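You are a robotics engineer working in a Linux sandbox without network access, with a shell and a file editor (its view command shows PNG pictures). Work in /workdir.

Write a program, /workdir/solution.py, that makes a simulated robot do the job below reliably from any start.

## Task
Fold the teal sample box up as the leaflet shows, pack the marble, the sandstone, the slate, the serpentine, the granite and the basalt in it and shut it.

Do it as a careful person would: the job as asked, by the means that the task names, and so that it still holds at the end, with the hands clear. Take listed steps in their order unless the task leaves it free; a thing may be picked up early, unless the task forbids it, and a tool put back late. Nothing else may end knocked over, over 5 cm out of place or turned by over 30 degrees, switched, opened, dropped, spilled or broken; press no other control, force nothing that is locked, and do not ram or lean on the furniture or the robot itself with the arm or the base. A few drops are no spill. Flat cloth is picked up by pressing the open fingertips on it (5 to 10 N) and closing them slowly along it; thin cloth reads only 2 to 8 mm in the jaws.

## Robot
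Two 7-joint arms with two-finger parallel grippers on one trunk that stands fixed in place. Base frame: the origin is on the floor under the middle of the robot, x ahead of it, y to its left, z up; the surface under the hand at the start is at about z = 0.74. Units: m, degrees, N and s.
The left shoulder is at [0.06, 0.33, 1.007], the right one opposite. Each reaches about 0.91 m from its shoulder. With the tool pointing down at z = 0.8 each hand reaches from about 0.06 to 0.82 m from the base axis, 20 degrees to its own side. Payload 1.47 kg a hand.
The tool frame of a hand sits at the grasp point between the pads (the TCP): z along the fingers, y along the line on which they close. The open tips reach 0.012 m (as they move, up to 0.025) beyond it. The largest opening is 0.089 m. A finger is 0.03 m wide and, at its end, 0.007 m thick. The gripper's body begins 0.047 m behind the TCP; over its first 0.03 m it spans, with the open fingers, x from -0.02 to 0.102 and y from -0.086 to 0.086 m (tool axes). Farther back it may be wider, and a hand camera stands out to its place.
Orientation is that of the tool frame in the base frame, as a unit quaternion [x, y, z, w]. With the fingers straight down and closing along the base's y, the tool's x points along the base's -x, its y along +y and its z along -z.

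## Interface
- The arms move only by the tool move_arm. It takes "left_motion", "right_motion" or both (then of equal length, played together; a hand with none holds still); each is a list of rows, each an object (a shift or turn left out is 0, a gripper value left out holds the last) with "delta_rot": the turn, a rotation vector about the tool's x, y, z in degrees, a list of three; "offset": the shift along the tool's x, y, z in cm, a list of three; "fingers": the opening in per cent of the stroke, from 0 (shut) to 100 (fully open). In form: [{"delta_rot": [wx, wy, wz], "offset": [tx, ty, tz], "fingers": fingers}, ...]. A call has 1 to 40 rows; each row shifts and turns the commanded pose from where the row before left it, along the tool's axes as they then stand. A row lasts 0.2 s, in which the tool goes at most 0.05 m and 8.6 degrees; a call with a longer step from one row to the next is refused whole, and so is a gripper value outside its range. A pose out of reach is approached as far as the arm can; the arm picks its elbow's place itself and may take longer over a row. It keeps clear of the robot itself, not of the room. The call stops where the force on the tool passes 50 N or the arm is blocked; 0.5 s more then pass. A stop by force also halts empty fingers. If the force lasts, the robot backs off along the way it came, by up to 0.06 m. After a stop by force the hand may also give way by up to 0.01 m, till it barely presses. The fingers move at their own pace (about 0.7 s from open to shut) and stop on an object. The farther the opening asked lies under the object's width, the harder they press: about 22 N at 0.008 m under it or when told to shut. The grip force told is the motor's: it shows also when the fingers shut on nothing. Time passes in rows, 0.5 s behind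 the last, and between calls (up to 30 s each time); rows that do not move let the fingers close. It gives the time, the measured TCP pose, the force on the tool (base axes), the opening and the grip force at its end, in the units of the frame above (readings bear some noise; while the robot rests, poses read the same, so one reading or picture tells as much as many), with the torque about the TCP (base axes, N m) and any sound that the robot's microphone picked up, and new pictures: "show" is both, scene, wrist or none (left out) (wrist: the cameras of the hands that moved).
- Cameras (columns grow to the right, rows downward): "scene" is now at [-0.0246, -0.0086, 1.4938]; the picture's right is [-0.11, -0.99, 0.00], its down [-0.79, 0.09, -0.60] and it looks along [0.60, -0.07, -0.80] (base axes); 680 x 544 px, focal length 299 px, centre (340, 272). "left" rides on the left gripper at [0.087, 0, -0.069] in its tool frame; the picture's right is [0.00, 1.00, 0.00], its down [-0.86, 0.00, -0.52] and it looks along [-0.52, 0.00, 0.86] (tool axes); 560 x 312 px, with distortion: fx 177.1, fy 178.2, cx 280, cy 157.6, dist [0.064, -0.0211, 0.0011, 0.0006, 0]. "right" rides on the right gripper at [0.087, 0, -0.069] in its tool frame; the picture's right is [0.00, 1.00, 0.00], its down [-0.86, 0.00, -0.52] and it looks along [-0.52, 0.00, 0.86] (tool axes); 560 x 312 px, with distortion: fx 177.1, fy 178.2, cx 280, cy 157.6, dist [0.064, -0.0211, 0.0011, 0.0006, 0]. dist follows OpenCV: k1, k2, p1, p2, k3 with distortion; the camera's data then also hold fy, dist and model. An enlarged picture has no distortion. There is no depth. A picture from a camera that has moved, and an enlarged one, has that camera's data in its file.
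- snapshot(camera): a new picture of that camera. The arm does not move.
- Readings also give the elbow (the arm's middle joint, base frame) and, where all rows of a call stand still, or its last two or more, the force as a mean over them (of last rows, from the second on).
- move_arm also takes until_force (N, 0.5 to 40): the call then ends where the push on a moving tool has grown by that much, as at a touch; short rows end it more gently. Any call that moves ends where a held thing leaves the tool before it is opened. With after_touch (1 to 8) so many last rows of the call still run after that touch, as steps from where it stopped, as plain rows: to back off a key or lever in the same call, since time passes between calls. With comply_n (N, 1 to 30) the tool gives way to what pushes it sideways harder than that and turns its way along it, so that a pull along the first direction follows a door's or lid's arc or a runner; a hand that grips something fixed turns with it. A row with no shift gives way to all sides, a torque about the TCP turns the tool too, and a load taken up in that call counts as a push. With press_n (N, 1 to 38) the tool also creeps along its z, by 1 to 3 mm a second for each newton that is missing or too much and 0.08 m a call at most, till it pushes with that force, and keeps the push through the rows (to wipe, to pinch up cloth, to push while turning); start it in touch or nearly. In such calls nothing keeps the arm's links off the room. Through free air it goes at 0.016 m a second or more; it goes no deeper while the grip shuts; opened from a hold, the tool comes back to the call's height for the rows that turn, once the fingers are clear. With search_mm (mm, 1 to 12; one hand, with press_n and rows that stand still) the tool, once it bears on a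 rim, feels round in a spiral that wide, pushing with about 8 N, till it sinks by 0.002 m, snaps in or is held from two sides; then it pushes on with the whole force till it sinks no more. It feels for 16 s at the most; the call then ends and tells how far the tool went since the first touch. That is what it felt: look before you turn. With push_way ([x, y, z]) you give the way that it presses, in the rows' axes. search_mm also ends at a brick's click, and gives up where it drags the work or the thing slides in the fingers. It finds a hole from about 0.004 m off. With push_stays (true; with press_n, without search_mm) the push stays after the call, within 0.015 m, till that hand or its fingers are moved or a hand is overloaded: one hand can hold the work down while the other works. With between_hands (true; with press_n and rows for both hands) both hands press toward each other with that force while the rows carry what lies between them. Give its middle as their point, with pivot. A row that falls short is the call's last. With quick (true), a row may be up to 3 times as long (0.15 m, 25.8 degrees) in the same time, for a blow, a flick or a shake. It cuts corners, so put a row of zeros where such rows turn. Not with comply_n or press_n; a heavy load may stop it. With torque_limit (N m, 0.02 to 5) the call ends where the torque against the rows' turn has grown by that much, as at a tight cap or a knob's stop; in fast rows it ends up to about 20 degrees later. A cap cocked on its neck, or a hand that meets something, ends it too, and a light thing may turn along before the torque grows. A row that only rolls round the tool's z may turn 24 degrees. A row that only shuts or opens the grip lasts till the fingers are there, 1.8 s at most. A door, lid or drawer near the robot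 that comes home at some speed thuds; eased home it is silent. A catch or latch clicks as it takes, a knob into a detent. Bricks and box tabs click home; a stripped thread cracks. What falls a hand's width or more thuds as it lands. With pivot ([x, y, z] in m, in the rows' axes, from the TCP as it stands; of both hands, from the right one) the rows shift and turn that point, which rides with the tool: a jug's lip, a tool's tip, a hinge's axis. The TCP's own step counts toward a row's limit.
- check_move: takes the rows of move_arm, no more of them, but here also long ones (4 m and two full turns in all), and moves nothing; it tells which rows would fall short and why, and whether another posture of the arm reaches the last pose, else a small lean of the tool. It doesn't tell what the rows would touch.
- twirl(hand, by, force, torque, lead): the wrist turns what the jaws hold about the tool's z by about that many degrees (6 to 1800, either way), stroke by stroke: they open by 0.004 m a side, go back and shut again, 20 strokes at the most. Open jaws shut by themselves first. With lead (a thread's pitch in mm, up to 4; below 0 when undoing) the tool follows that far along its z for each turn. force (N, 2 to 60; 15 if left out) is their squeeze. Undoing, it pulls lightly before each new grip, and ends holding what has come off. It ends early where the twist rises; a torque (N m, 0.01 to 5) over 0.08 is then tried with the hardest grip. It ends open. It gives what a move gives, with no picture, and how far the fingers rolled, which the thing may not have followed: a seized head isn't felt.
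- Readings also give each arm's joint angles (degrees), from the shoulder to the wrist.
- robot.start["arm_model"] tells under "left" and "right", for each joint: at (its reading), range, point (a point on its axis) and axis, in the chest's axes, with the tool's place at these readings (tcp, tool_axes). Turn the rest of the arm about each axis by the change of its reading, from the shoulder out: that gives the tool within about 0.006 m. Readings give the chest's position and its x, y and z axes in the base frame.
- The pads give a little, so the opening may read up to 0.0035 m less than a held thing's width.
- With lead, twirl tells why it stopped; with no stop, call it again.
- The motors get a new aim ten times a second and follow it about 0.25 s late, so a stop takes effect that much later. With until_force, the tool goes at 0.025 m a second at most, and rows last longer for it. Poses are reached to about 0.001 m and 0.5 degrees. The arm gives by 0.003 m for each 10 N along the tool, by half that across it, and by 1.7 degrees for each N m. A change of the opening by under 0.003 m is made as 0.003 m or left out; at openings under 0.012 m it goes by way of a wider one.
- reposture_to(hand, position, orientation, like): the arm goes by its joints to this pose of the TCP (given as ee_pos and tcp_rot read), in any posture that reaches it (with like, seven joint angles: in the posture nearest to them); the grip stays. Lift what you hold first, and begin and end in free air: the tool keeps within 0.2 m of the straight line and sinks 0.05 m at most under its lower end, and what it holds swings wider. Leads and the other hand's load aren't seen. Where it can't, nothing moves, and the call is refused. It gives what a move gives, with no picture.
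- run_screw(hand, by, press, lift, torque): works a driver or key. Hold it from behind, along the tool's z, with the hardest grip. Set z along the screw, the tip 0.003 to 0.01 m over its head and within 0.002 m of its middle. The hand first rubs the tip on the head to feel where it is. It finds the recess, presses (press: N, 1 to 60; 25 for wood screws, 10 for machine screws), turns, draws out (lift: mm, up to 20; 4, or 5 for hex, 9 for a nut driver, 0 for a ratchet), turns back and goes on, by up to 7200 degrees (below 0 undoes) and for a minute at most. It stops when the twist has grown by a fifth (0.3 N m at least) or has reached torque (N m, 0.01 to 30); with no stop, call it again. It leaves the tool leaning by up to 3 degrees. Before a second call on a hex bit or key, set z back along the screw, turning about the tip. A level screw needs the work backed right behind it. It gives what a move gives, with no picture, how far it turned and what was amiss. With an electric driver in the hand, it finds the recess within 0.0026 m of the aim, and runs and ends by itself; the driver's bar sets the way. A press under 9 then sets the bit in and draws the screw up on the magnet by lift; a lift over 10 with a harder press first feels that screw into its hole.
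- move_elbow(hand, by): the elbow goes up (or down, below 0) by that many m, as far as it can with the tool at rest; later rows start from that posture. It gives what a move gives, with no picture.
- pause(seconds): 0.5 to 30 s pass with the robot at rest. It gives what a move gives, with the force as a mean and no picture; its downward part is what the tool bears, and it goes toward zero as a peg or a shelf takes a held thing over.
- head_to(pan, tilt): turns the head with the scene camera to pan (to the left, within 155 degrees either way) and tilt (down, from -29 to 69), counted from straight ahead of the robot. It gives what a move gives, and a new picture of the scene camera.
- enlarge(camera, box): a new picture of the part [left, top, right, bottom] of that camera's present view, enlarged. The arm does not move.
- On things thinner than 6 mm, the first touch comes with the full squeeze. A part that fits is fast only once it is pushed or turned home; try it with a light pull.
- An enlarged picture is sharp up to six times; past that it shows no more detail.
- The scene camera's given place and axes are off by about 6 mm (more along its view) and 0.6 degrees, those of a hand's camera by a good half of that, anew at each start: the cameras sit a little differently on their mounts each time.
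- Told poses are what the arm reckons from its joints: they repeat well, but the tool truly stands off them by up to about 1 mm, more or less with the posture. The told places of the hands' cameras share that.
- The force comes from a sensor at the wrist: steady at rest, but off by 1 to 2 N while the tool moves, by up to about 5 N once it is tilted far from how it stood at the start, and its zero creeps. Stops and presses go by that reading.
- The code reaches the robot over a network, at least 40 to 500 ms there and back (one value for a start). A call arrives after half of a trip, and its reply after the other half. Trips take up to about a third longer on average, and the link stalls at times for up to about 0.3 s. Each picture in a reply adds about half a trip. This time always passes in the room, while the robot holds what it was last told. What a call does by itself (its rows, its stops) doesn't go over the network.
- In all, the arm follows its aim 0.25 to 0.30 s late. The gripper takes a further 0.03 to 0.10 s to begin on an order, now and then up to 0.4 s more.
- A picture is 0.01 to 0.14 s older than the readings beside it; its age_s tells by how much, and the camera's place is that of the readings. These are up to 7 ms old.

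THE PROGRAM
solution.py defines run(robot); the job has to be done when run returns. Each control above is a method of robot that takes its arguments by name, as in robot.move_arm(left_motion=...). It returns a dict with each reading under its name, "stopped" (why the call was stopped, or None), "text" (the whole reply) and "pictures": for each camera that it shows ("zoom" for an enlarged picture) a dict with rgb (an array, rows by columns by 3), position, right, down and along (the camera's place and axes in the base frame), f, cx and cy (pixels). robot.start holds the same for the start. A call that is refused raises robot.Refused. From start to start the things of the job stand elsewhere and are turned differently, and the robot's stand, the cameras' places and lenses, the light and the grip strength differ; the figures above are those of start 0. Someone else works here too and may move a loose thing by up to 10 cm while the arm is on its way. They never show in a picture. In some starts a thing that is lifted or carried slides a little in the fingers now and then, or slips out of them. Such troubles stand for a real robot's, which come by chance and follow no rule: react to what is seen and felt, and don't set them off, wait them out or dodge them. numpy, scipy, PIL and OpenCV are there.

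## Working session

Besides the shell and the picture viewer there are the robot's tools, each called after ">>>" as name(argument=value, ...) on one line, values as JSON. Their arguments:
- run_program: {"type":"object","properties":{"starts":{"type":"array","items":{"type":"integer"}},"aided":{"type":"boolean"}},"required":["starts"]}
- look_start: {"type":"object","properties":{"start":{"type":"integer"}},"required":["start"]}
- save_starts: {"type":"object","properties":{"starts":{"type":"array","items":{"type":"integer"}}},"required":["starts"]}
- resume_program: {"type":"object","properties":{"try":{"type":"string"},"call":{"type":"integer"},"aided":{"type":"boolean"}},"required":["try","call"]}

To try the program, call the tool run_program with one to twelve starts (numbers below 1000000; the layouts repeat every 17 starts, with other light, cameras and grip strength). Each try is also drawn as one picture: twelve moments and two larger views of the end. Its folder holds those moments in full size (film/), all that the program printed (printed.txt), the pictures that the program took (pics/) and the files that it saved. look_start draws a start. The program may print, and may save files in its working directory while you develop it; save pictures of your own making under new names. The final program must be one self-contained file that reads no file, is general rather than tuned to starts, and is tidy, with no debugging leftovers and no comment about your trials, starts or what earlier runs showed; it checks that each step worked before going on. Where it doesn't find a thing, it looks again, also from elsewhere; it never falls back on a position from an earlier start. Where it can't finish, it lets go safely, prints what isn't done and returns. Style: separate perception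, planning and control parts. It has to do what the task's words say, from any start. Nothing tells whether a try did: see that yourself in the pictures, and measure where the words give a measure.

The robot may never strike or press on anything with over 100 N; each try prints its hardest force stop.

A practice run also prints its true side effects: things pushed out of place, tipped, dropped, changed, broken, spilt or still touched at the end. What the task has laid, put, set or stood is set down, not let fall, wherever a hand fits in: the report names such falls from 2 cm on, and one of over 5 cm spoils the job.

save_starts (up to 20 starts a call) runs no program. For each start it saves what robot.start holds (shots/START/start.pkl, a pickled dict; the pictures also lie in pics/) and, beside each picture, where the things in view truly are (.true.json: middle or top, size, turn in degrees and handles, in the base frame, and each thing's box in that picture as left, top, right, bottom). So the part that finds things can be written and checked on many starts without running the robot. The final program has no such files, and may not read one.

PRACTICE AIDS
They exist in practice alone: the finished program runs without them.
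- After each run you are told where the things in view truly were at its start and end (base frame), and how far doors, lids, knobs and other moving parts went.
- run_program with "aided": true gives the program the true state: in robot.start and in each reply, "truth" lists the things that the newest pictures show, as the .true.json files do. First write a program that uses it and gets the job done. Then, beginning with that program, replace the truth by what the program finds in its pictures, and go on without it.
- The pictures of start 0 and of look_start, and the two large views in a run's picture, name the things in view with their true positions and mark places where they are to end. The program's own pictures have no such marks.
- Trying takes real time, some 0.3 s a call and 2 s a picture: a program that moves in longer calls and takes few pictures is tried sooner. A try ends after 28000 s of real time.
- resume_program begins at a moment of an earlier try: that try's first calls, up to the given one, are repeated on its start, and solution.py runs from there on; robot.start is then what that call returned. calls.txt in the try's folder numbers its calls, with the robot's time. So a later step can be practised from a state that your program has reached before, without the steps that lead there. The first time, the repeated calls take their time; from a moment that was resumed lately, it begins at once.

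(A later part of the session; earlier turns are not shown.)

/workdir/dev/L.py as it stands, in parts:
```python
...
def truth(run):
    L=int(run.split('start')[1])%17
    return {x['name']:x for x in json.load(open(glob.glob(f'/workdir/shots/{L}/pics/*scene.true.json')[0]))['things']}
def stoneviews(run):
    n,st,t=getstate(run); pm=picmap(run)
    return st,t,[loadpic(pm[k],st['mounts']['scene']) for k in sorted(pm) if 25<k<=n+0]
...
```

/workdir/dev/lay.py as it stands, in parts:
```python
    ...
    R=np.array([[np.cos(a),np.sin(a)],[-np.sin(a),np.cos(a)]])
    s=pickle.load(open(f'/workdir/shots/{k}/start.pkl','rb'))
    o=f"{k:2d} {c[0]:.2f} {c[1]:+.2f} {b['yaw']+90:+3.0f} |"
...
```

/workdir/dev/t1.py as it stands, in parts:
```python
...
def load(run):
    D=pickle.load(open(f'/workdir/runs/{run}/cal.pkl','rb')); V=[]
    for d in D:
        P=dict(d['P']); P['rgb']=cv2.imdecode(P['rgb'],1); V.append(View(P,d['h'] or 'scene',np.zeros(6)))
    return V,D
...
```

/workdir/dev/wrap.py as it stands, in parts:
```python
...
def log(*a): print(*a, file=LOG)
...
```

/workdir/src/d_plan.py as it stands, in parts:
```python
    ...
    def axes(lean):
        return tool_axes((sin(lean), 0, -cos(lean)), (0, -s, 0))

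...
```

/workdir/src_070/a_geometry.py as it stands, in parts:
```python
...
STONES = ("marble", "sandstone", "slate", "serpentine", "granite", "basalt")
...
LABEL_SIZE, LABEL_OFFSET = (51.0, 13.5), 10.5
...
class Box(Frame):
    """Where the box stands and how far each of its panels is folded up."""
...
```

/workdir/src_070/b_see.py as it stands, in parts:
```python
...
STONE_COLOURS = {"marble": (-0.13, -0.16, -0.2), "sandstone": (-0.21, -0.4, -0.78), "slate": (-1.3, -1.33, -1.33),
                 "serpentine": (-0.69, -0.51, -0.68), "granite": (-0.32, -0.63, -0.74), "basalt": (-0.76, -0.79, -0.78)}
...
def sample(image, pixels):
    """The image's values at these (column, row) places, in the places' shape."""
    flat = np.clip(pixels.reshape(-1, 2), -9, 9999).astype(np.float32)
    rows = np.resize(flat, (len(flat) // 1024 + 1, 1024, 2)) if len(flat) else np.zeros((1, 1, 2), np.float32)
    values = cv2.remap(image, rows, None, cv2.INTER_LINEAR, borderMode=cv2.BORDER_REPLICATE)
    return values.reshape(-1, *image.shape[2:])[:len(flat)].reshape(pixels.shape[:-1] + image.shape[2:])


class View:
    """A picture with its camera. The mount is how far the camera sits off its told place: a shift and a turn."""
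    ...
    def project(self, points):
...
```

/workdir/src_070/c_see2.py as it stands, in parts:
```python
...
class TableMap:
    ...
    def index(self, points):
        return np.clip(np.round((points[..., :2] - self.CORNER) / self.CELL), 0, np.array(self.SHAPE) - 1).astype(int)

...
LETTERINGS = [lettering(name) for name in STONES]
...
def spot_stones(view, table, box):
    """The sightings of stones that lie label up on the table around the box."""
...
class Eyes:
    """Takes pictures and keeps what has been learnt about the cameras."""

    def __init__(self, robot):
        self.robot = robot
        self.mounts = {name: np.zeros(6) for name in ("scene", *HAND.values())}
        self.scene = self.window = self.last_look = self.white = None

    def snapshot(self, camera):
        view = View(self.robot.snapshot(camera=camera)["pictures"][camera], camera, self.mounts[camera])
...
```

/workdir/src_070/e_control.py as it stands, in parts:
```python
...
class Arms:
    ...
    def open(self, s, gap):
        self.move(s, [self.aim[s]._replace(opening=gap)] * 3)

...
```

```bash
cd /workdir && cat > /tmp/a.py <<'E'
exec(open('dev/L.py').read())
run='081_start1039'
st,t,views=stoneviews(run)
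box=Box(*st['box'])
T=truth(run)
for k,v in T.items():
    if k in STONES: print(k,v['centre'],v.get('yaw'))
print('white',st['white'])
S=[]
for v in views[1:]:
    ss=spot_stones(v,t,box); S+=ss
    print('view',[(s.stone.origin[:2].round(),round(s.score,2),s.colour,s.paper) for s in ss])
best=sorted(S,key=lambda o:-o.score)[:3]
white=np.median([o.paper for o in best],axis=0); print(white)
for s in S: print(s.stone.origin[:2].round(),round(s.score,2),s.colour-white, s.colour-s.paper)
E
python3 /tmp/a.py; sed -n 25,40p runs/081_start1039/calls.txt
```

```text
marble [0.475, 0.372, 0.75] -152.0
sandstone [0.598, -0.197, 0.75] 48.0
slate [0.421, -0.238, 0.75] -178.0
serpentine [0.575, 0.303, 0.75] -68.0
granite [0.406, 0.227, 0.75] -142.0
basalt [0.37, -0.324, 0.75] 112.0
white None
view [(array([404., 228.]), np.float64(0.87), array([5.29, 5.06, 5.04], dtype=float32), array([5.56, 5.56, 5.56], dtype=float32)), (array([573., 303.]), np.float64(0.86), array([4.95, 5.27, 5.21], dtype=float32), array([5.56, 5.56, 5.56], dtype=float32)), (array([473., 373.]), np.float64(0.78), array([5.5 , 5.53, 5.54], dtype=float32), array([5.56, 5.56, 5.56], dtype=float32))]
view [(array([ 421., -239.]), np.float64(0.99), array([4.37, 4.48, 4.59], dtype=float32), array([5.56, 5.56, 5.56], dtype=float32)), (array([ 370., -325.]), np.float64(1.0), array([4.85, 4.97, 5.08], dtype=float32), array([5.56, 5.56, 5.56], dtype=float32)), (array([ 598., -198.]), np.float64(0.85), array([5.43, 5.36, 5.09], dtype=float32), array([5.56, 5.56, 5.55], dtype=float32))]
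view [(array([ 597., -198.]), np.float64(0.86), array([5.43, 5.36, 5.09], dtype=float32), array([5.56, 5.56, 5.55], dtype=float32))]
view [(array([573., 303.]), np.float64(0.83), array([4.95, 5.27, 5.21], dtype=float32), array([5.56, 5.56, 5.56], dtype=float32)), (array([473., 373.]), np.float64(0.77), array([5.5 , 5.53, 5.54], dtype=float32), array([5.56, 5.56, 5.56], dtype=float32))]
view [(array([405., 228.]), np.float64(0.86), array([5.28, 5.05, 5.03], dtype=float32), array([5.56, 5.56, 5.56], dtype=float32)), (array([573., 302.]), np.float64(0.83), array([4.95, 5.27, 5.21], dtype=float32), array([5.56, 5.56, 5.56], dtype=float32)), (array([473., 373.]), np.float64(0.78), array([5.5 , 5.53, 5.54], dtype=float32), array([5.56, 5.56, 5.56], dtype=float32))]
view [(array([ 421., -239.]), np.float64(1.01), array([4.36, 4.48, 4.59], dtype=float32), array([5.56, 5.56, 5.56], dtype=float32)), (array([ 370., -325.]), np.float64(0.99), array([4.85, 4.96, 5.08], dtype=float32), array([5.56, 5.56, 5.56], dtype=float32)), (array([ 598., -198.]), np.float64(0.87), array([5.43, 5.36, 5.09], dtype=float32), array([5.56, 5.56, 5.55], dtype=float32))]
view [(array([404., 228.]), np.float64(0.86), array([5.29, 5.07, 5.04], dtype=float32), array([5.56, 5.56, 5.56], dtype=float32)), (array([573., 303.]), np.float64(0.83), array([4.95, 5.27, 5.21], dtype=float32), array([5.56, 5.56, 5.56], dtype=float32)), (array([ 421., -239.]), np.float64(1.0), array([4.36, 4.48, 4.59], dtype=float32), array([5.56, 5.56, 5.56], dtype=float32)), (array([ 598., -198.]), np.float64(0.86), array([5.43, 5.36, 5.08], dtype=float32), array([5.56, 5.56, 5.56], dtype=float32))]
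view [(array([ 421., -239.]), np.float64(0.98), array([4.37, 4.48, 4.59], dtype=float32), array([5.56, 5.56, 5.56], dtype=float32)), (array([ 597., -198.]), np.float64(0.85), array([5.43, 5.36, 5.08], dtype=float32), array([5.56, 5.56, 5.55], dtype=float32))]
view [(array([405., 228.]), np.float64(0.86), array([5.28, 5.05, 5.03], dtype=float32), array([5.56, 5.56, 5.56], dtype=float32)), (array([573., 303.]), np.float64(0.84), array([4.95, 5.27, 5.21], dtype=float32), array([5.56, 5.56, 5.56], dtype=float32)), (array([473., 373.]), np.float64(0.78), array([5.5 , 5.53, 5.54], dtype=float32), array([5.56, 5.56, 5.56], dtype=float32))]
[5.56 5.56 5.56]
[404. 228.] 0.87 [-0.27 -0.5  -0.52] [-0.27 -0.5  -0.52]
[573. 303.] 0.86 [-0.61 -0.29 -0.35] [-0.61 -0.29 -0.35]
[473. 373.] 0.78 [-0.06 -0.03 -0.02] [-0.05 -0.03 -0.02]
[ 421. -239.] 0.99 [-1.2  -1.08 -0.97] [-1.2  -1.08 -0.97]
[ 370. -325.] 1.0 [-0.71 -0.59 -0.48] [-0.71 -0.59 -0.48]
[ 598. -198.] 0.85 [-0.13 -0.2  -0.48] [-0.13 -0.2  -0.47]
[ 597. -198.] 0.86 [-0.13 -0.2  -0.48] [-0.13 -0.2  -0.47]
[573. 303.] 0.83 [-0.61 -0.29 -0.35] [-0.61 -0.29 -0.35]
[473. 373.] 0.77 [-0.06 -0.03 -0.02] [-0.05 -0.03 -0.02]
[405. 228.] 0.86 [-0.28 -0.51 -0.53] [-0.28 -0.51 -0.53]
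[573. 302.] 0.83 [-0.61 -0.29 -0.35] [-0.61 -0.29 -0.35]
[473. 373.] 0.78 [-0.06 -0.03 -0.02] [-0.05 -0.03 -0.02]
[ 421. -239.] 1.01 [-1.2  -1.08 -0.97] [-1.2  -1.08 -0.97]
[ 370. -325.] 0.99 [-0.72 -0.6  -0.48] [-0.72 -0.6  -0.48]
[ 598. -198.] 0.87 [-0.13 -0.2  -0.47] [-0.13 -0.2  -0.47]
[404. 228.] 0.86 [-0.27 -0.49 -0.52] [-0.27 -0.49 -0.52]
[573. 303.] 0.83 [-0.61 -0.29 -0.35] [-0.61 -0.29 -0.35]
[ 421. -239.] 1.0 [-1.2  -1.08 -0.97] [-1.2  -1.08 -0.97]
[ 598. -198.] 0.86 [-0.13 -0.2  -0.48] [-0.13 -0.2  -0.47]
[ 421. -239.] 0.98 [-1.19 -1.08 -0.97] [-1.19 -1.08 -0.97]
[ 597. -198.] 0.85 [-0.13 -0.2  -0.48] [-0.13 -0.2  -0.47]
[405. 228.] 0.86 [-0.28 -0.51 -0.53] [-0.28 -0.51 -0.53]
[573. 303.] 0.84 [-0.61 -0.29 -0.35] [-0.6  -0.29 -0.35]
[473. 373.] 0.78 [-0.06 -0.03 -0.02] [-0.05 -0.03 -0.02]
25 50.3 s enlarge
26 51.0 s snapshot
27 51.2 s enlarge
28 51.5 s enlarge
29 52.7 s enlarge
30 53.8 s enlarge
31 56.0 s enlarge
32 57.9 s enlarge
33 58.4 s enlarge
34 59.1 s enlarge
35 59.5 s enlarge
36 61.2 s enlarge
37 65.8 s move_arm
38 65.9 s enlarge
39 69.6 s move_arm
40 71.8 s move_arm
```

View /workdir/runs/081_start1039/pics/034_scene.png

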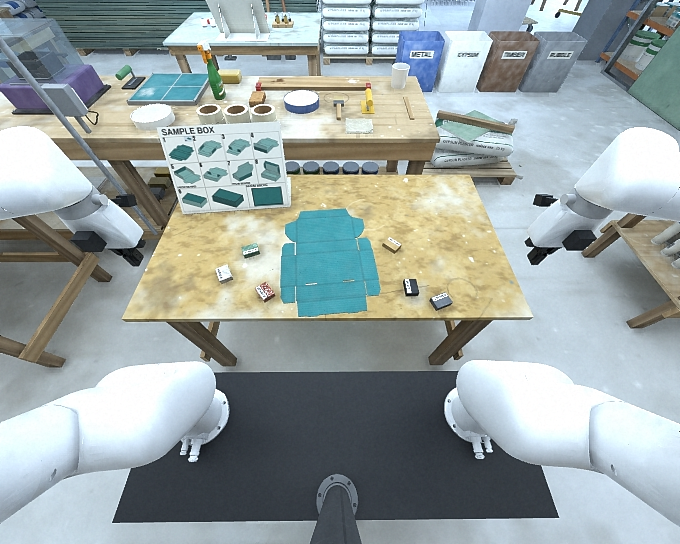

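>>> save_starts(starts=[5000,5001,5002,5003,5004,5005,5006,5007,5008,5009,5010,5011,5012,5013,5014,5015,5016,5017,5018,5019])

```text
shots/5000: start.pkl, pics/000_scene.true.json, pics/000_right.true.json, pics/000_left.true.json
shots/5001: start.pkl, pics/000_scene.true.json, pics/000_right.true.json, pics/000_left.true.json
shots/5002: start.pkl, pics/000_scene.true.json, pics/000_right.true.json, pics/000_left.true.json
shots/5003: start.pkl, pics/000_scene.true.json, pics/000_right.true.json, pics/000_left.true.json
shots/5004: start.pkl, pics/000_scene.true.json, pics/000_right.true.json, pics/000_left.true.json
shots/5005: start.pkl, pics/000_scene.true.json, pics/000_right.true.json, pics/000_left.true.json
shots/5006: start.pkl, pics/000_scene.true.json, pics/000_right.true.json, pics/000_left.true.json
shots/5007: start.pkl, pics/000_scene.true.json, pics/000_right.true.json, pics/000_left.true.json
shots/5008: start.pkl, pics/000_scene.true.json, pics/000_right.true.json, pics/000_left.true.json
shots/5009: start.pkl, pics/000_scene.true.json, pics/000_right.true.json, pics/000_left.true.json
shots/5010: start.pkl, pics/000_scene.true.json, pics/000_right.true.json, pics/000_left.true.json
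shots/5011: start.pkl, pics/000_scene.true.json, pics/000_right.true.json, pics/000_left.true.json
shots/5012: start.pkl, pics/000_scene.true.json, pics/000_right.true.json, pics/000_left.true.json
shots/5013: start.pkl, pics/000_scene.true.json, pics/000_right.true.json, pics/000_left.true.json
shots/5014: start.pkl, pics/000_scene.true.json, pics/000_right.true.json, pics/000_left.true.json
shots/5015: start.pkl, pics/000_scene.true.json, pics/000_right.true.json, pics/000_left.true.json
shots/5016: start.pkl, pics/000_scene.true.json, pics/000_right.true.json, pics/000_left.true.json
shots/5017: start.pkl, pics/000_scene.true.json, pics/000_right.true.json, pics/000_left.true.json
shots/5018: start.pkl, pics/000_scene.true.json, pics/000_right.true.json, pics/000_left.true.json
shots/5019: start.pkl, pics/000_scene.true.json, pics/000_right.true.json, pics/000_left.true.json
```

```bash
cd /workdir && ls shots | tr '\n' ' '; python3 - <<'E'
import json,glob,collections
c=collections.Counter()
for f in glob.glob('/workdir/shots/*/pics/*scene.true.json'):
    for t in json.load(open(f))['things']: c[t['name']]+=1
print(c)
E
cat src/b_see.py
```

```text
0 1 10 11 12 13 14 15 16 2 3 4 5 5000 5001 5002 5003 5004 5005 5006 5007 5008 5009 5010 5011 5012 5013 5014 5015 5016 5017 5018 5019 6 7 8 9 Counter({'teal sample box': 37, 'marble': 37, 'teal sample box inside': 37, 'sandstone': 37, 'slate': 37, 'serpentine': 37, 'granite': 37, 'basalt': 37, 'teal sample box left front ear': 33, 'teal sample box right side': 32, 'teal sample box front wall': 32, 'teal sample box right front ear': 30, 'teal sample box wall top': 30, 'teal sample box left side': 28, 'teal sample box inner wall': 24, 'teal sample box left back ear': 22, 'teal sample box right back ear': 20, 'teal sample box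 back wall': 12, 'teal sample box left lid wing': 10, 'teal sample box right lid wing': 9, 'teal sample box lid': 4, 'leaflet': 2})

# ======================================================================================================================
# Perception
# ======================================================================================================================

# The stones' colours, as logarithms of red, green and blue relative to the paper of their labels.
STONE_COLOURS = {"marble": (-0.13, -0.16, -0.2), "sandstone": (-0.21, -0.4, -0.78), "slate": (-1.3, -1.33, -1.33),
                 "serpentine": (-0.69, -0.51, -0.68), "granite": (-0.32, -0.63, -0.74), "basalt": (-0.76, -0.79, -0.78)}

Sighting = namedtuple("Sighting", "stone score colour paper")


def sample(image, pixels):
    """The image's values at these (column, row) places, in the places' shape."""
    flat = np.clip(pixels.reshape(-1, 2), -9, 9999).astype(np.float32)
    rows = np.resize(flat, (len(flat) // 1024 + 1, 1024, 2)) if len(flat) else np.zeros((1, 1, 2), np.float32)
    values = cv2.remap(image, rows, None, cv2.INTER_LINEAR, borderMode=cv2.BORDER_REPLICATE)
    return values.reshape(-1, *image.shape[2:])[:len(flat)].reshape(pixels.shape[:-1] + image.shape[2:])


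class View:
    """A picture with its camera. The mount is how far the camera sits off its told place: a shift and a turn."""

    def __init__(self, picture, camera, mount):
        self.camera = camera
        self.rgb = np.asarray(picture["rgb"], np.float32)
        self.size = np.array(self.rgb.shape[1::-1])
        self.told_place = np.array(picture["position"]) * 1000
        told = np.column_stack([picture["right"], picture["down"], picture["along"]])
        self.told_axes = Rotation.from_matrix(told).as_matrix()
        self.focal = np.array([picture["f"], picture.get("fy", picture["f"])])
        self.centre = np.array([picture["cx"], picture["cy"]]) - 0.5
        self.dist = np.array(picture.get("dist", np.zeros(5)), float)
        self.set_mount(mount)
        red, green, blue = cv2.split(cv2.GaussianBlur(self.rgb, (0, 0), 0.7))
        self.tealness = green - 0.9 * red
        self.teal = np.clip((np.minimum(green, 1.1 * blue) - red) / (green + 15) * 5 - 0.6, 0, 1)

    def set_mount(self, mount):
        self.place = self.told_place + self.told_axes @ mount[:3]
        self.axes = self.told_axes @ turn(mount[3:], 1)

    def project(self, points):
        local = (points - self.place) @ self.axes
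        x, y = np.moveaxis(local[..., :2] / np.maximum(local[..., 2:], 1), -1, 0)
        if self.dist.any():
            k1, k2, p1, p2, k3 = self.dist
            r2 = np.minimum(x * x + y * y, 3.5)
            gain = 1 + r2 * (k1 + r2 * (k2 + r2 * k3))
            x, y = (x * gain + 2 * p1 * x * y + p2 * (r2 + 2 * x * x),
                    y * gain + 2 * p2 * x * y + p1 * (r2 + 2 * y * y))
        return np.stack([x, y], -1) * self.focal + self.centre

    def rays(self, pixels):
        flat = (pixels - self.centre) / self.focal
        if self.dist.any():
            flat = cv2.undistortPoints(flat.reshape(-1, 1, 2), np.eye(3), self.dist).reshape(-1, 2)
        return np.column_stack([flat, np.ones(len(flat))]) @ self.axes.T

    def shows(self, pixels, margin=4):
        return np.all((pixels > margin) & (pixels < self.size - 1 - margin), axis=-1)


class CardModel:
    """Tells what a camera sees of a box: which panel a ray meets, and where teal faces end."""

    SCALE, CORNER = 4, np.array([-190.0, -175.0])

    def __init__(self):
        self.chart = np.full((490 * self.SCALE, 350 * self.SCALE), -1, np.int8)
        points, along, outward, owner = [], [], [], []
        for index, panel in enumerate(PANELS.values()):
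            outline = panel.outline
            cells = ((outline - self.CORNER) * self.SCALE - 0.5)[:, ::-1]
            cv2.fillPoly(self.chart, [np.round(cells * 16).astype(np.int32)], index, shift=4)
            sense = np.sign(cv2.contourArea(outline.astype(np.float32), True))
            for first, second in zip(outline, np.roll(outline, -1, axis=0)):
                length = np.linalg.norm(second - first)
                way = (second - first) / length
                for run in np.linspace(2, length - 2, int(length / 5)):
                    points.append(first + run * way)
                    along.append([*way, 0])
                    outward.append([sense * way[1], -sense * way[0], 0])
                    owner.append(index)
        self.points, self.along, self.outward, self.owner = map(np.array, (points, along, outward, owner))
        self.cut = self.panel_at(self.points + self.outward[:, :2]) < 0

    def panel_at(self, flat):
        cells = np.clip((flat - self.CORNER) * self.SCALE, 0, np.array(self.chart.shape) - 1).astype(int)
        return self.chart[cells[..., 0], cells[..., 1]]

    def cast(self, placements, eye, rays):
        """For each ray, the panel that it meets first (-1 for none), whether on a face, and how far out."""
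        axes, shifts = placements
        eyes = np.einsum("pij,pi->pj", axes, eye - shifts)[:, None]
        ways = rays @ axes
        rise = np.where(np.abs(ways[..., 2]) < 1e-6, 1e-6, ways[..., 2])
        near, far = np.sort([-eyes[..., 2] / rise, (CARD - eyes[..., 2]) / rise], axis=0)
        own = np.arange(len(axes))[:, None]
        face, through = (self.panel_at(eyes[..., :2] + depth[..., None] * ways[..., :2]) == own
                         for depth in (near, far))
        depths = np.where(face, near, np.where(through, (near + far) / 2, np.inf))
        first, each = depths.argmin(0), np.arange(len(rays))
        return np.where(np.isfinite(depths[first, each]), first, -1), face[first, each], depths[first, each]

    def place(self, placements, chosen, heights):
        axes, shifts = (part[self.owner[chosen]] for part in placements)
        return np.einsum("nij,nj->ni", axes, np.column_stack([self.points[chosen], heights])) + shifts

    def outline(self, box, view, panels=None):
        """The visible points where a teal face ends: which, on what face, their pixels and their outward normals."""
        placements = box.placements()
        chosen = np.arange(len(self.points))
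        if panels is not None:
            chosen = chosen[np.isin(self.owner, [list(PANELS).index(name) for name in panels])]
        axes, shifts = (part[self.owner[chosen]] for part in placements)
        heights = np.where(np.einsum("ni,ni->n", axes[..., 2], view.place - shifts) > 0, CARD, 0)
        points = self.place(placements, chosen, heights)
        pixels = view.project(points)
        along, outward = (view.project(points + np.einsum("nij,nj->ni", axes, way[chosen])) - pixels
                          for way in (self.along, self.outward))
        normals = unit(along[:, ::-1] * (1, -1) + 1e-9)
        normals *= np.where(np.sum(normals * outward, 1) > 0, 1, -1)[:, None]
        inner, inner_face, _ = self.cast(placements, view.place, view.rays(pixels - 2.5 * normals))
        outer, outer_face, _ = self.cast(placements, view.place, view.rays(pixels + 1.8 * normals))
        ends = (outer < 0) | (self.cut[chosen] & ~outer_face & (outer == self.owner[chosen]))
        seen = view.shows(pixels) & (inner == self.owner[chosen]) & inner_face & ends
        return chosen[seen], heights[seen], pixels[seen], normals[seen]


MODEL = CardModel()


def find_edges(view, pixels, normals, reach):
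    """Where teal ends along each normal, in pixels from the given place, and how clear that edge is (0 to 1)."""
    steps = np.arange(-reach - 1.5, reach + 1.75, 0.5)
    profile = sample(view.tealness, pixels[:, None] + steps[:, None] * normals[:, None])
    drop = (profile[:, :-4] - profile[:, 4:]) / (np.maximum(profile[:, :-4], 0) + 30)
    steep = profile[:, :-4] - profile[:, 4:]
    best = (steep[:, 1:-1] * (1 - 0.4 * np.abs(steps[3:-3]) / reach)).argmax(1) + 1
    before, peak, after = (steep[np.arange(len(best)), best + k] for k in (-1, 0, 1))
    fine = np.clip((before - after) / np.minimum(2 * (before - 2 * peak + after), -1e-6), -1, 1)
    offsets = steps[2:-2][best] + 0.5 * fine
    behind = sample(view.teal, pixels + (offsets[:, None] - 2.5) * normals)
    return offsets, np.clip(drop[np.arange(len(best)), best] * 5 - 0.4, 0, 1) * np.minimum(2 * behind, 1)


def adjust(make, start, spread, views, reaches):
    """Moves the numbers from which make builds a box (and sets the views' mounts) till its outline fits the views."""
    values, spread = np.array(start, float), np.asarray(spread, float)
    for reach in reaches:
        box = make(values)
        matches = []
        for view in views:
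            chosen, heights, pixels, normals = MODEL.outline(box, view)
            offsets, clear = find_edges(view, pixels, normals, reach)
            matches.append((view, chosen, heights, pixels + offsets[:, None] * normals, normals, clear))

        def misses(trial):
            placements = make(trial).placements()
            return np.concatenate([np.sum((view.project(MODEL.place(placements, chosen, heights)) - found) * normals, 1)
                                   for view, chosen, heights, found, normals, _ in matches])

        miss = misses(values)
        slopes = np.column_stack([(misses(values + step) - miss) * 100 for step in np.diag(spread / 100)])
        clear, change = np.concatenate([match[-1] for match in matches]), np.zeros(len(values))
        for width in (reach, reach / 2, reach / 3):
            weights = clear / (1 + ((miss + slopes @ change) / width) ** 2) ** 2
            change = -np.linalg.solve(slopes.T * weights @ slopes + np.eye(len(values)),
                                      slopes.T @ (weights * miss) + (values - start) / spread)
        values += change * spread
    return make(values), values


def support(box, view, panels=None):
    """For each visible point of the box's outline, how well the view bears it out (0 to 1)."""
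    _, _, pixels, normals = MODEL.outline(box, view, panels)
    offsets, clear = find_edges(view, pixels, normals, 3)
    return clear * np.exp(-(offsets / 2) ** 2)


def search_box(box, view, shifts, turns):
    """The place and turn, out of those given, at which the box covers the view's teal best."""
    _, _, pixels, normals = MODEL.outline(box, view)
    placements, every = box.placements(), max(1, len(pixels) // 120)
    pixels, normals = pixels[::every], normals[::every]
    depths = MODEL.cast(placements, view.place, view.rays(pixels - 2.5 * normals))[2]
    margin = 9 * view.focal[0] / depths[:, None]
    rays = view.rays(np.vstack([pixels - margin * normals, pixels + margin * normals]))
    signs = np.where(MODEL.cast(placements, view.place, rays)[0] < 0, -1.0, 1.0)
    probes = box.local(view.place + rays * np.tile(depths, 2)[:, None])
    soft = cv2.GaussianBlur(view.teal, (0, 0), float(np.median(margin)) / 3)
    origins = box.origin + np.array([(x, y, 0) for x in shifts for y in shifts])
    scores = np.array([sample(soft, view.project(origins[:, None] + probes @ turn(UP, box.yaw + yaw).T)) @ signs
                       for yaw in turns])
    best_turn, best_origin = np.unravel_index(scores.argmax(), scores.shape)
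    return box.but(origins[best_origin], box.yaw + turns[best_turn])


def calibrate(box, views, height_doubt):
    """Finds the flat blank and the cameras' mounts together, from views of it out of different poses."""
    cameras = sorted({view.camera for view in views})
    mount_spread = np.array([4, 4, 8, 0.4, 0.4, 0.4])
    pose_spread = np.repeat([0.5, 0.07], 3)

    def make(values):
        mounts, slips = np.split(values[4:].reshape(-1, 6), [len(cameras)])
        for view, slip in zip(views, slips):
            view.set_mount(mounts[cameras.index(view.camera)] + slip)
        return box.but(values[:3], values[3])

    spread = np.concatenate([[30, 30, height_doubt, 5]]
                            + [mount_spread * (1 if name == "scene" else 0.6) for name in cameras]
                            + [pose_spread * (0.01 if view.camera == "scene" else 1) for view in views])
    start = np.r_[box.origin, box.yaw, np.zeros(len(spread) - 4)]
    box, values = adjust(make, start, spread, views, (12, 8, 5, 3, 2, 2))
    return box, dict(zip(cameras, values[4:].reshape(-1, 6)))
```

>>> save_starts(starts=[5020,5021,5022,5023,5024,5025,5026,5027,5028,5029,5030,5031,5032,5033,5034,5035,5036,5037,5038,5039])

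```text
shots/5020: start.pkl, pics/000_scene.true.json, pics/000_right.true.json, pics/000_left.true.json
shots/5021: start.pkl, pics/000_scene.true.json, pics/000_right.true.json, pics/000_left.true.json
shots/5022: start.pkl, pics/000_scene.true.json, pics/000_right.true.json, pics/000_left.true.json
shots/5023: start.pkl, pics/000_scene.true.json, pics/000_right.true.json, pics/000_left.true.json
shots/5024: start.pkl, pics/000_scene.true.json, pics/000_right.true.json, pics/000_left.true.json
shots/5025: start.pkl, pics/000_scene.true.json, pics/000_right.true.json, pics/000_left.true.json
shots/5026: start.pkl, pics/000_scene.true.json, pics/000_right.true.json, pics/000_left.true.json
shots/5027: start.pkl, pics/000_scene.true.json, pics/000_right.true.json, pics/000_left.true.json
shots/5028: start.pkl, pics/000_scene.true.json, pics/000_right.true.json, pics/000_left.true.json
shots/5029: start.pkl, pics/000_scene.true.json, pics/000_right.true.json, pics/000_left.true.json
shots/5030: start.pkl, pics/000_scene.true.json, pics/000_right.true.json, pics/000_left.true.json
shots/5031: start.pkl, pics/000_scene.true.json, pics/000_right.true.json, pics/000_left.true.json
shots/5032: start.pkl, pics/000_scene.true.json, pics/000_right.true.json, pics/000_left.true.json
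shots/5033: start.pkl, pics/000_scene.true.json, pics/000_right.true.json, pics/000_left.true.json
shots/5034: start.pkl, pics/000_scene.true.json, pics/000_right.true.json, pics/000_left.true.json
shots/5035: start.pkl, pics/000_scene.true.json, pics/000_right.true.json, pics/000_left.true.json
shots/5036: start.pkl, pics/000_scene.true.json, pics/000_right.true.json, pics/000_left.true.json
shots/5037: start.pkl, pics/000_scene.true.json, pics/000_right.true.json, pics/000_left.true.json
shots/5038: start.pkl, pics/000_scene.true.json, pics/000_right.true.json, pics/000_left.true.json
shots/5039: start.pkl, pics/000_scene.true.json, pics/000_right.true.json, pics/000_left.true.json
```

>>> save_starts(starts=[5040,5041,5042,5043,5044,5045,5046,5047,5048,5049,5050,5051,5052,5053,5054,5055,5056,5057,5058,5059])

```text
shots/5040: start.pkl, pics/000_scene.true.json, pics/000_right.true.json, pics/000_left.true.json
shots/5041: start.pkl, pics/000_scene.true.json, pics/000_right.true.json, pics/000_left.true.json
shots/5042: start.pkl, pics/000_scene.true.json, pics/000_right.true.json, pics/000_left.true.json
shots/5043: start.pkl, pics/000_scene.true.json, pics/000_right.true.json, pics/000_left.true.json
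shots/5044: start.pkl, pics/000_scene.true.json, pics/000_right.true.json, pics/000_left.true.json
shots/5045: start.pkl, pics/000_scene.true.json, pics/000_right.true.json, pics/000_left.true.json
shots/5046: start.pkl, pics/000_scene.true.json, pics/000_right.true.json, pics/000_left.true.json
shots/5047: start.pkl, pics/000_scene.true.json, pics/000_right.true.json, pics/000_left.true.json
shots/5048: start.pkl, pics/000_scene.true.json, pics/000_right.true.json, pics/000_left.true.json
shots/5049: start.pkl, pics/000_scene.true.json, pics/000_right.true.json, pics/000_left.true.json
shots/5050: start.pkl, pics/000_scene.true.json, pics/000_right.true.json, pics/000_left.true.json
shots/5051: start.pkl, pics/000_scene.true.json, pics/000_right.true.json, pics/000_left.true.json
shots/5052: start.pkl, pics/000_scene.true.json, pics/000_right.true.json, pics/000_left.true.json
shots/5053: start.pkl, pics/000_scene.true.json, pics/000_right.true.json, pics/000_left.true.json
shots/5054: start.pkl, pics/000_scene.true.json, pics/000_right.true.json, pics/000_left.true.json
shots/5055: start.pkl, pics/000_scene.true.json, pics/000_right.true.json, pics/000_left.true.json
shots/5056: start.pkl, pics/000_scene.true.json, pics/000_right.true.json, pics/000_left.true.json
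shots/5057: start.pkl, pics/000_scene.true.json, pics/000_right.true.json, pics/000_left.true.json
shots/5058: start.pkl, pics/000_scene.true.json, pics/000_right.true.json, pics/000_left.true.json
shots/5059: start.pkl, pics/000_scene.true.json, pics/000_right.true.json, pics/000_left.true.json
```

>>> save_starts(starts=[5060,5061,5062,5063,5064,5065,5066,5067,5068,5069,5070,5071,5072,5073,5074,5075,5076,5077,5078,5079])

```text
shots/5060: start.pkl, pics/000_scene.true.json, pics/000_right.true.json, pics/000_left.true.json
shots/5061: start.pkl, pics/000_scene.true.json, pics/000_right.true.json, pics/000_left.true.json
shots/5062: start.pkl, pics/000_scene.true.json, pics/000_right.true.json, pics/000_left.true.json
shots/5063: start.pkl, pics/000_scene.true.json, pics/000_right.true.json, pics/000_left.true.json
shots/5064: start.pkl, pics/000_scene.true.json, pics/000_right.true.json, pics/000_left.true.json
shots/5065: start.pkl, pics/000_scene.true.json, pics/000_right.true.json, pics/000_left.true.json
shots/5066: start.pkl, pics/000_scene.true.json, pics/000_right.true.json, pics/000_left.true.json
shots/5067: start.pkl, pics/000_scene.true.json, pics/000_right.true.json, pics/000_left.true.json
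shots/5068: start.pkl, pics/000_scene.true.json, pics/000_right.true.json, pics/000_left.true.json
shots/5069: start.pkl, pics/000_scene.true.json, pics/000_right.true.json, pics/000_left.true.json
shots/5070: start.pkl, pics/000_scene.true.json, pics/000_right.true.json, pics/000_left.true.json
shots/5071: start.pkl, pics/000_scene.true.json, pics/000_right.true.json, pics/000_left.true.json
shots/5072: start.pkl, pics/000_scene.true.json, pics/000_right.true.json, pics/000_left.true.json
shots/5073: start.pkl, pics/000_scene.true.json, pics/000_right.true.json, pics/000_left.true.json
shots/5074: start.pkl, pics/000_scene.true.json, pics/000_right.true.json, pics/000_left.true.json
shots/5075: start.pkl, pics/000_scene.true.json, pics/000_right.true.json, pics/000_left.true.json
shots/5076: start.pkl, pics/000_scene.true.json, pics/000_right.true.json, pics/000_left.true.json
shots/5077: start.pkl, pics/000_scene.true.json, pics/000_right.true.json, pics/000_left.true.json
shots/5078: start.pkl, pics/000_scene.true.json, pics/000_right.true.json, pics/000_left.true.json
shots/5079: start.pkl, pics/000_scene.true.json, pics/000_right.true.json, pics/000_left.true.json
```

```bash
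cd /workdir && cat > dev/t30.py <<'E'
# collect sightings w/ truth, colours and lettering scores for all runs
exec(open('dev/L.py').read())
from multiprocessing import Pool
def letters(view, stone):
    grey = cv2.GaussianBlur(view.rgb[..., 1], (0, 0), 0.6 * view.focal[0] / np.linalg.norm(stone.origin - view.place))
    shift=3
    rows, columns = np.mgrid[-5.5 - shift:6 + shift, -24 - shift:24.5 + shift]
    top = np.dstack([-columns, rows + LABEL_OFFSET, np.full(rows.shape, stone.size[2])])
    patch = sample(grey, view.project(stone.origin + top @ stone.axes.T))
    return np.array([cv2.matchTemplate(patch, l, cv2.TM_CCOEFF_NORMED).max() for l in LETTERINGS])
def one(run):
    cv2.setNumThreads(1)
    try:
        st,t,views=stoneviews(run)
    except Exception as e: return run,None
    if st['locked'] or not views or len(views)>12: return run,None
    box=Box(*st['box']); T=truth(run); out=[]
    for v in views[1:]:
        for s in spot_stones(v,t,box):
            d={k:np.linalg.norm(np.array(T[k]['centre'][:2])*1000-s.stone.origin[:2]) for k in STONES}
            k=min(d,key=d.get)
            out.append((k if d[k]<10 else None,s.stone.origin,s.stone.yaw,s.score,s.colour,s.paper,letters(v,s.stone)))
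    return run,out
runs={}
for d in sorted(glob.glob('runs/0[5-9]*')):
    r=os.path.basename(d)
    if glob.glob(d+'/state3?.pkl') or glob.glob(d+'/state2?.pkl'):
        if os.path.exists(d+'/look27.pkl') or True: runs[r.split('_')[1]]=r if 'LOOK' in open(d+'/log.txt').read()[:3000] and 'folding the right side' in open(d+'/log.txt').read() else runs.get(r.split('_')[1])
runs=[r for r in runs.values() if r]
with Pool(4) as p: R=dict(p.map(one,runs))
pickle.dump(R,open('dev/sight.pkl','wb')); print(len(R),sum(v is not None for v in R.values()))
E
nproc; time python3 dev/t30.py
```

```text
2
76 76
real	1m13.776s
user	2m10.831s
sys	0m3.842s
```

```bash
cd /workdir && cat > dev/t31.py <<'E'
exec(open('dev/L.py').read())
R=pickle.load(open('dev/sight.pkl','rb'))
ok=bad=0; marg=[]; conf={}
false=[]
res={n:[] for n in STONES}
for run,S in R.items():
    best={}
    for k,o,y,sc,c,p,L in S:
        if k is None: false.append((run,o[:2].round(),round(sc,2),L.max().round(2))); continue
        if k not in best or sc>best[k][0]: best[k]=(sc,c,p,L)
    for k,(sc,c,p,L) in best.items():
        i=STONES.index(k); m=L[i]-np.delete(L,i).max(); marg.append(m)
        if m<0: conf[(k,STONES[L.argmax()])]=conf.get((k,STONES[L.argmax()]),0)+1
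    W=np.array([best[k][1]-STONE_COLOURS[k] for k in best]); w=np.median(W,0)
    for k in best: res[k].append(best[k][1]-w)
    paper=np.median([b[2] for b in best.values()],0)
    print(run,len(best),'paper',paper,'w-paper',w-paper,'maxres',np.linalg.norm(W-w,axis=1).max().round(2),'minscore',round(min(b[0] for b in best.values()),2)) if np.linalg.norm(w-paper)>0.12 or len(best)<6 or np.linalg.norm(W-w,axis=1).max()>0.2 else None
print(np.percentile(marg,[0,1,5,25,50]),conf,len(marg))
print(false)
for k in STONES: print(k,np.mean(res[k],0),np.std(res[k],0))
# start pictures
print()
rows=[]
for d in sorted(glob.glob('shots/*'),key=lambda d:int(d[6:])):
    s=pickle.load(open(d+'/start.pkl','rb'))
    row=[int(d[6:])]
    for cam in ('scene','left','right'):
        im=np.asarray(s['pictures'][cam]['rgb'],np.float32)
        v=View(s['pictures'][cam],cam,np.zeros(6))
        m=cv2.erode((v.teal>0.9).astype(np.uint8),np.ones((5,5),np.uint8))>0
        if cam=='scene':
            T={x['name']:x for x in json.load(open(d+'/pics/000_scene.true.json'))['things']}
            c=np.array(T['teal sample box']['centre'])*1000
            px=v.project(c+np.array([(x,y,0) for x in range(-30,31,10) for y in range(-60,61,10)]))
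            row+=list(np.median(sample(v.rgb,px),0))
            g=im[...,1]; row.append(np.median(np.abs(cv2.Laplacian(g,-1)))); row.append(np.percentile(np.abs(cv2.Laplacian(g,-1)),98))
        else: row+=list(np.median(im[m],0)) if m.sum()>300 else [np.nan]*3
    rows.append(row)
rows=np.array(rows); np.save('dev/starts.npy',rows)
names='n sR sG sB noise sharp lR lG lB rR rG rB'.split()
for j in range(1,len(names)):
    x=rows[:,j]; o=[i for i in np.argsort(x) if np.isfinite(x[i])]
    print(names[j],'lo',[(int(rows[i,0]),round(x[i])) for i in o[:4]],'med',np.nanmedian(x),'hi',[(int(rows[i,0]),round(x[i])) for i in o[-4:]])
E
python3 dev/t31.py; python3 - <<'E'
import cv2,numpy as np
im=cv2.imread('/workdir/runs/081_start1039/pics/000_scene.png')[...,::-1]; print(np.median(im[250:275,310:350].reshape(-1,3),0))
E
```

```text
051_start0 3 paper [5.5  5.48 5.43] w-paper [0.1  0.07 0.02] maxres 0.04 minscore 0.86
054_start8 3 paper [5.54 5.54 5.49] w-paper [0.06 0.05 0.03] maxres 0.06 minscore 0.85
055_start1 3 paper [5.53 5.48 5.42] w-paper [-0.02 -0.01 -0.02] maxres 0.05 minscore 0.84
055_start12 3 paper [5.49 5.49 5.46] w-paper [0.01 0.03 0.03] maxres 0.02 minscore 0.85
055_start4 3 paper [5.49 5.48 5.45] w-paper [-0.03  0.03  0.06] maxres 0.07 minscore 0.84
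055_start6 6 paper [5.56 5.56 5.55] w-paper [0.14 0.12 0.1 ] maxres 0.15 minscore 0.71
056_start10 3 paper [5.47 5.47 5.45] w-paper [0.02 0.03 0.03] maxres 0.02 minscore 0.83
056_start11 3 paper [5.42 5.39 5.3 ] w-paper [0.03 0.03 0.01] maxres 0.05 minscore 0.92
056_start13 3 paper [5.56 5.56 5.55] w-paper [0.02 0.04 0.01] maxres 0.05 minscore 0.77
056_start14 3 paper [5.56 5.53 5.47] w-paper [ 0.01 -0.02 -0.02] maxres 0.08 minscore 0.86
056_start15 3 paper [5.55 5.56 5.52] w-paper [0.11 0.11 0.03] maxres 0.07 minscore 0.85
056_start16 3 paper [5.56 5.52 5.45] w-paper [ 0.03 -0.01 -0.02] maxres 0.05 minscore 0.87
056_start17 3 paper [5.56 5.56 5.55] w-paper [0.08 0.03 0.01] maxres 0.02 minscore 0.81
056_start5 3 paper [5.56 5.56 5.56] w-paper [0.14 0.13 0.06] maxres 0.04 minscore 0.85
056_start7 3 paper [5.54 5.53 5.48] w-paper [-0.04 -0.03 -0.04] maxres 0.05 minscore 0.84
056_start9 3 paper [5.56 5.56 5.52] w-paper [ 0.06  0.05 -0.  ] maxres 0.08 minscore 0.85
058_start29 6 paper [5.56 5.56 5.54] w-paper [0.13 0.11 0.08] maxres 0.07 minscore 0.81
058_start33 6 paper [5.56 5.56 5.45] w-paper [ 0.04  0.01 -0.01] maxres 0.2 minscore 0.76
064_start1007 6 paper [5.52 5.49 5.43] w-paper [-0.08 -0.05 -0.02] maxres 0.23 minscore 0.81
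064_start1009 6 paper [5.56 5.56 5.54] w-paper [0.17 0.13 0.09] maxres 0.14 minscore 0.69
064_start1011 6 paper [5.56 5.56 5.56] w-paper [0.17 0.17 0.12] maxres 0.09 minscore 0.84
067_start1019 6 paper [5.45 5.44 5.39] w-paper [0.06 0.03 0.01] maxres 0.23 minscore 0.77
069_start1024 6 paper [5.56 5.56 5.55] w-paper [0.08 0.09 0.06] maxres 0.14 minscore 0.79
070_start1026 6 paper [5.56 5.56 5.53] w-paper [0.15 0.12 0.09] maxres 0.14 minscore 0.68
070_start1037 6 paper [5.56 5.56 5.52] w-paper [0.1  0.07 0.02] maxres 0.08 minscore 0.78
070_start1042 6 paper [5.56 5.55 5.53] w-paper [0.13 0.1  0.05] maxres 0.03 minscore 0.82
077_start1038 6 paper [5.56 5.56 5.51] w-paper [0.1  0.07 0.03] maxres 0.1 minscore 0.82
077_start1041 6 paper [5.49 5.49 5.5 ] w-paper [0.02 0.04 0.08] maxres 0.25 minscore 0.73
077_start1053 6 paper [5.5  5.51 5.49] w-paper [-0.    0.02  0.02] maxres 0.21 minscore 0.77
081_start1039 6 paper [5.56 5.56 5.56] w-paper [0.08 0.2  0.3 ] maxres 0.14 minscore 0.78
081_start1054 6 paper [5.56 5.54 5.52] w-paper [0.09 0.08 0.04] maxres 0.11 minscore 0.79
[-0.02  0.01  0.03  0.09  0.14] {('sandstone', 'serpentine'): 2} 411
[('055_start6', array([1008.,  223.]), np.float64(0.45), np.float32(0.16)), ('055_start6', array([560., 699.]), np.float64(0.53), np.float32(0.26)), ('056_start2', array([1010.,  122.]), np.float64(0.47), np.float32(0.03)), ('056_start2', array([1014.,  194.]), np.float64(0.47), np.float32(0.12)), ('058_start19', array([770., 634.]), np.float64(0.46), np.float32(0.12)), ('058_start29', array([706., 715.]), np.float64(0.46), np.float32(0.03)), ('064_start1009', array([725., 253.]), np.float64(0.6), np.float32(0.57)), ('067_start1014', array([627., 629.]), np.float64(0.46), np.float32(0.78)), ('067_start1019', array([ 969., -177.]), np.float64(0.47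), np.float32(-0.03)), ('070_start1027', array([962., 135.]), np.float64(0.56), np.float32(0.12)), ('070_start1027', array([963., 191.]), np.float64(0.53), np.float32(-0.04)), ('070_start1031', array([962., 102.]), np.float64(0.53), np.float32(0.16)), ('077_start1049', array([548., 684.]), np.float64(0.48), np.float32(0.26))]
marble [-0.13 -0.17 -0.21] [0.02 0.02 0.02]
sandstone [-0.21 -0.41 -0.8 ] [0.01 0.02 0.02]
slate [-1.29 -1.32 -1.32] [0.02 0.02 0.02]
serpentine [-0.73 -0.53 -0.7 ] [0.05 0.03 0.05]
granite [-0.32 -0.64 -0.75] [0.02 0.04 0.05]
basalt [-0.76 -0.78 -0.77] [0.01 0.02 0.02]

sR lo [(5025, 53), (5011, 55), (5052, 57), (5072, 58)] med 67.90234375 hi [(5051, 79), (5045, 83), (6, 84), (5035, 87)]
sG lo [(5011, 108), (5048, 111), (5025, 112), (11, 114)] med 131.3125 hi [(5013, 154), (5051, 156), (5045, 157), (6, 159)]
sB lo [(5011, 98), (5048, 100), (11, 100), (5017, 101)] med 122.68359375 hi [(5021, 147), (5022, 147), (6, 150), (5013, 153)]
noise lo [(2, 3), (6, 3), (10, 3), (15, 3)] med 4.0 hi [(5030, 7), (1, 7), (5012, 7), (5031, 7)]
sharp lo [(5017, 58), (5025, 59), (5049, 59), (11, 60)] med 99.0 hi [(5045, 167), (5053, 167), (5008, 168), (5061, 171)]
lR lo [(5025, 46), (5031, 57), (5052, 57), (5047, 57)] med 69.0 hi [(5035, 80), (5029, 81), (13, 82), (12, 82)]
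lG lo [(5025, 97), (5053, 101), (5062, 110), (5069, 110)] med 131.0 hi [(5068, 151), (12, 156), (5037, 157), (13, 160)]
lB lo [(5053, 91), (5025, 95), (5062, 100), (5069, 100)] med 121.0 hi [(12, 148), (5006, 151), (13, 153), (5037, 154)]
rR lo [(5072, 54), (5004, 56), (5053, 56), (5036, 57)] med 68.0 hi [(5037, 83), (5029, 86), (5040, 87), (12, 90)]
rG lo [(5053, 105), (5048, 109), (5072, 109), (5065, 110)] med 131.0 hi [(10, 159), (5037, 161), (5029, 164), (12, 171)]
rB lo [(5065, 95), (5053, 98), (5009, 102), (5048, 102)] med 120.0 hi [(5030, 157), (6, 158), (5006, 158), (12, 159)]
[ 74. 164. 179.]
```

```bash
cd /workdir && cat > dev/t32.py <<'E'
exec(open('dev/L.py').read())
R=pickle.load(open('dev/sight.pkl','rb'))
REF=np.array([STONE_COLOURS[n] for n in STONES])
for k_ in (0.2,0.3,0.5):
  tr=[];fa=[];mg=[];allm=[]
  for run,S in R.items():
    best={}
    for k,o,y,sc,c,p,L in S:
        like=L-k_*np.linalg.norm(c-p-REF,axis=1)**1+0.5*min(sc,0.8)
        if k is None: fa.append((round(like.max(),2),run,round(sc,2))); continue
        i=STONES.index(k); allm.append((round(like[i]-np.delete(like,i).max(),2),round(sc,2),run,k))
        if k not in best or sc>best[k][0]: best[k]=(sc,like,L)
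    for k,(sc,like,L) in best.items():
        i=STONES.index(k); mg.append((round(like[i]-np.delete(like,i).max(),2),run,k)); tr.append((round(like[i],2),run,k,round(sc,2),L[i].round(2)))
  f=lambda l:[tuple(float(x) if not isinstance(x,str) else x for x in t) for t in l]
  print(k_); print(' true',f(sorted(tr)[:6])); print(' false',f(sorted(fa)[-4:])); print(' margin',f(sorted(mg)[:5])); print(' all',f(sorted(allm)[:5]))
E
python3 dev/t32.py | sed -E 's/([0-9]\.[0-9]{2})[0-9]+/\1/g'
```

```text
0.2
 true [(0.9, '081_start1044', 'granite', 0.72, 0.56), (0.96, '070_start1027', 'granite', 0.79, 0.57), (0.98, '069_start1023', 'granite', 0.76, 0.61), (1.03, '067_start1019', 'granite', 0.77, 0.66), (1.03, '081_start1034', 'basalt', 0.66, 0.72), (1.08, '055_start6', 'slate', 0.98, 0.73)]
 false [(0.35, '070_start1031', 0.53), (0.44, '055_start6', 0.53), (0.78, '067_start1014', 0.46), (0.81, '064_start1009', 0.6)]
 margin [(0.08, '077_start1049', 'sandstone'), (0.09, '058_start20', 'sandstone'), (0.09, '058_start23', 'sandstone'), (0.09, '064_start1008', 'sandstone'), (0.09, '064_start1010', 'sandstone')]
 all [(0.08, 0.84, '077_start1049', 'sandstone'), (0.09, 0.78, '064_start1008', 'sandstone'), (0.09, 0.82, '064_start1010', 'sandstone'), (0.09, 0.82, '067_start1015', 'sandstone'), (0.09, 0.84, '058_start20', 'sandstone')]
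0.3
 true [(0.9, '081_start1044', 'granite', 0.72, 0.56), (0.95, '070_start1027', 'granite', 0.79, 0.57), (0.97, '069_start1023', 'granite', 0.76, 0.61), (1.02, '081_start1034', 'basalt', 0.66, 0.72), (1.03, '067_start1019', 'granite', 0.77, 0.66), (1.05, '055_start6', 'slate', 0.98, 0.73)]
 false [(0.32, '070_start1031', 0.53), (0.39, '055_start6', 0.53), (0.67, '067_start1014', 0.46), (0.8, '064_start1009', 0.6)]
 margin [(0.12, '077_start1038', 'granite'), (0.13, '058_start20', 'sandstone'), (0.13, '064_start1008', 'sandstone'), (0.13, '064_start1010', 'sandstone'), (0.13, '064_start1011', 'serpentine')]
 all [(0.12, 0.92, '077_start1038', 'granite'), (0.13, 0.78, '064_start1008', 'sandstone'), (0.13, 0.82, '064_start1010', 'sandstone'), (0.13, 0.82, '067_start1015', 'sandstone'), (0.13, 0.84, '058_start20', 'sandstone')]
0.5
 true [(0.88, '081_start1044', 'granite', 0.72, 0.56), (0.94, '070_start1027', 'granite', 0.79, 0.57), (0.95, '069_start1023', 'granite', 0.76, 0.61), (1.0, '081_start1034', 'basalt', 0.66, 0.72), (1.01, '055_start6', 'slate', 0.98, 0.73), (1.01, '067_start1019', 'granite', 0.77, 0.66)]
 false [(0.26, '070_start1027', 0.56), (0.31, '055_start6', 0.53), (0.58, '067_start1014', 0.46), (0.77, '064_start1009', 0.6)]
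 margin [(0.12, '077_start1038', 'granite'), (0.13, '055_start6', 'granite'), (0.14, '058_start29', 'granite'), (0.14, '064_start1011', 'serpentine'), (0.14, '070_start1026', 'granite')]
 all [(0.12, 0.92, '077_start1038', 'granite'), (0.13, 0.8, '055_start6', 'granite'), (0.14, 0.76, '070_start1026', 'granite'), (0.14, 0.81, '058_start29', 'granite'), (0.14, 0.86, '064_start1011', 'serpentine')]
```

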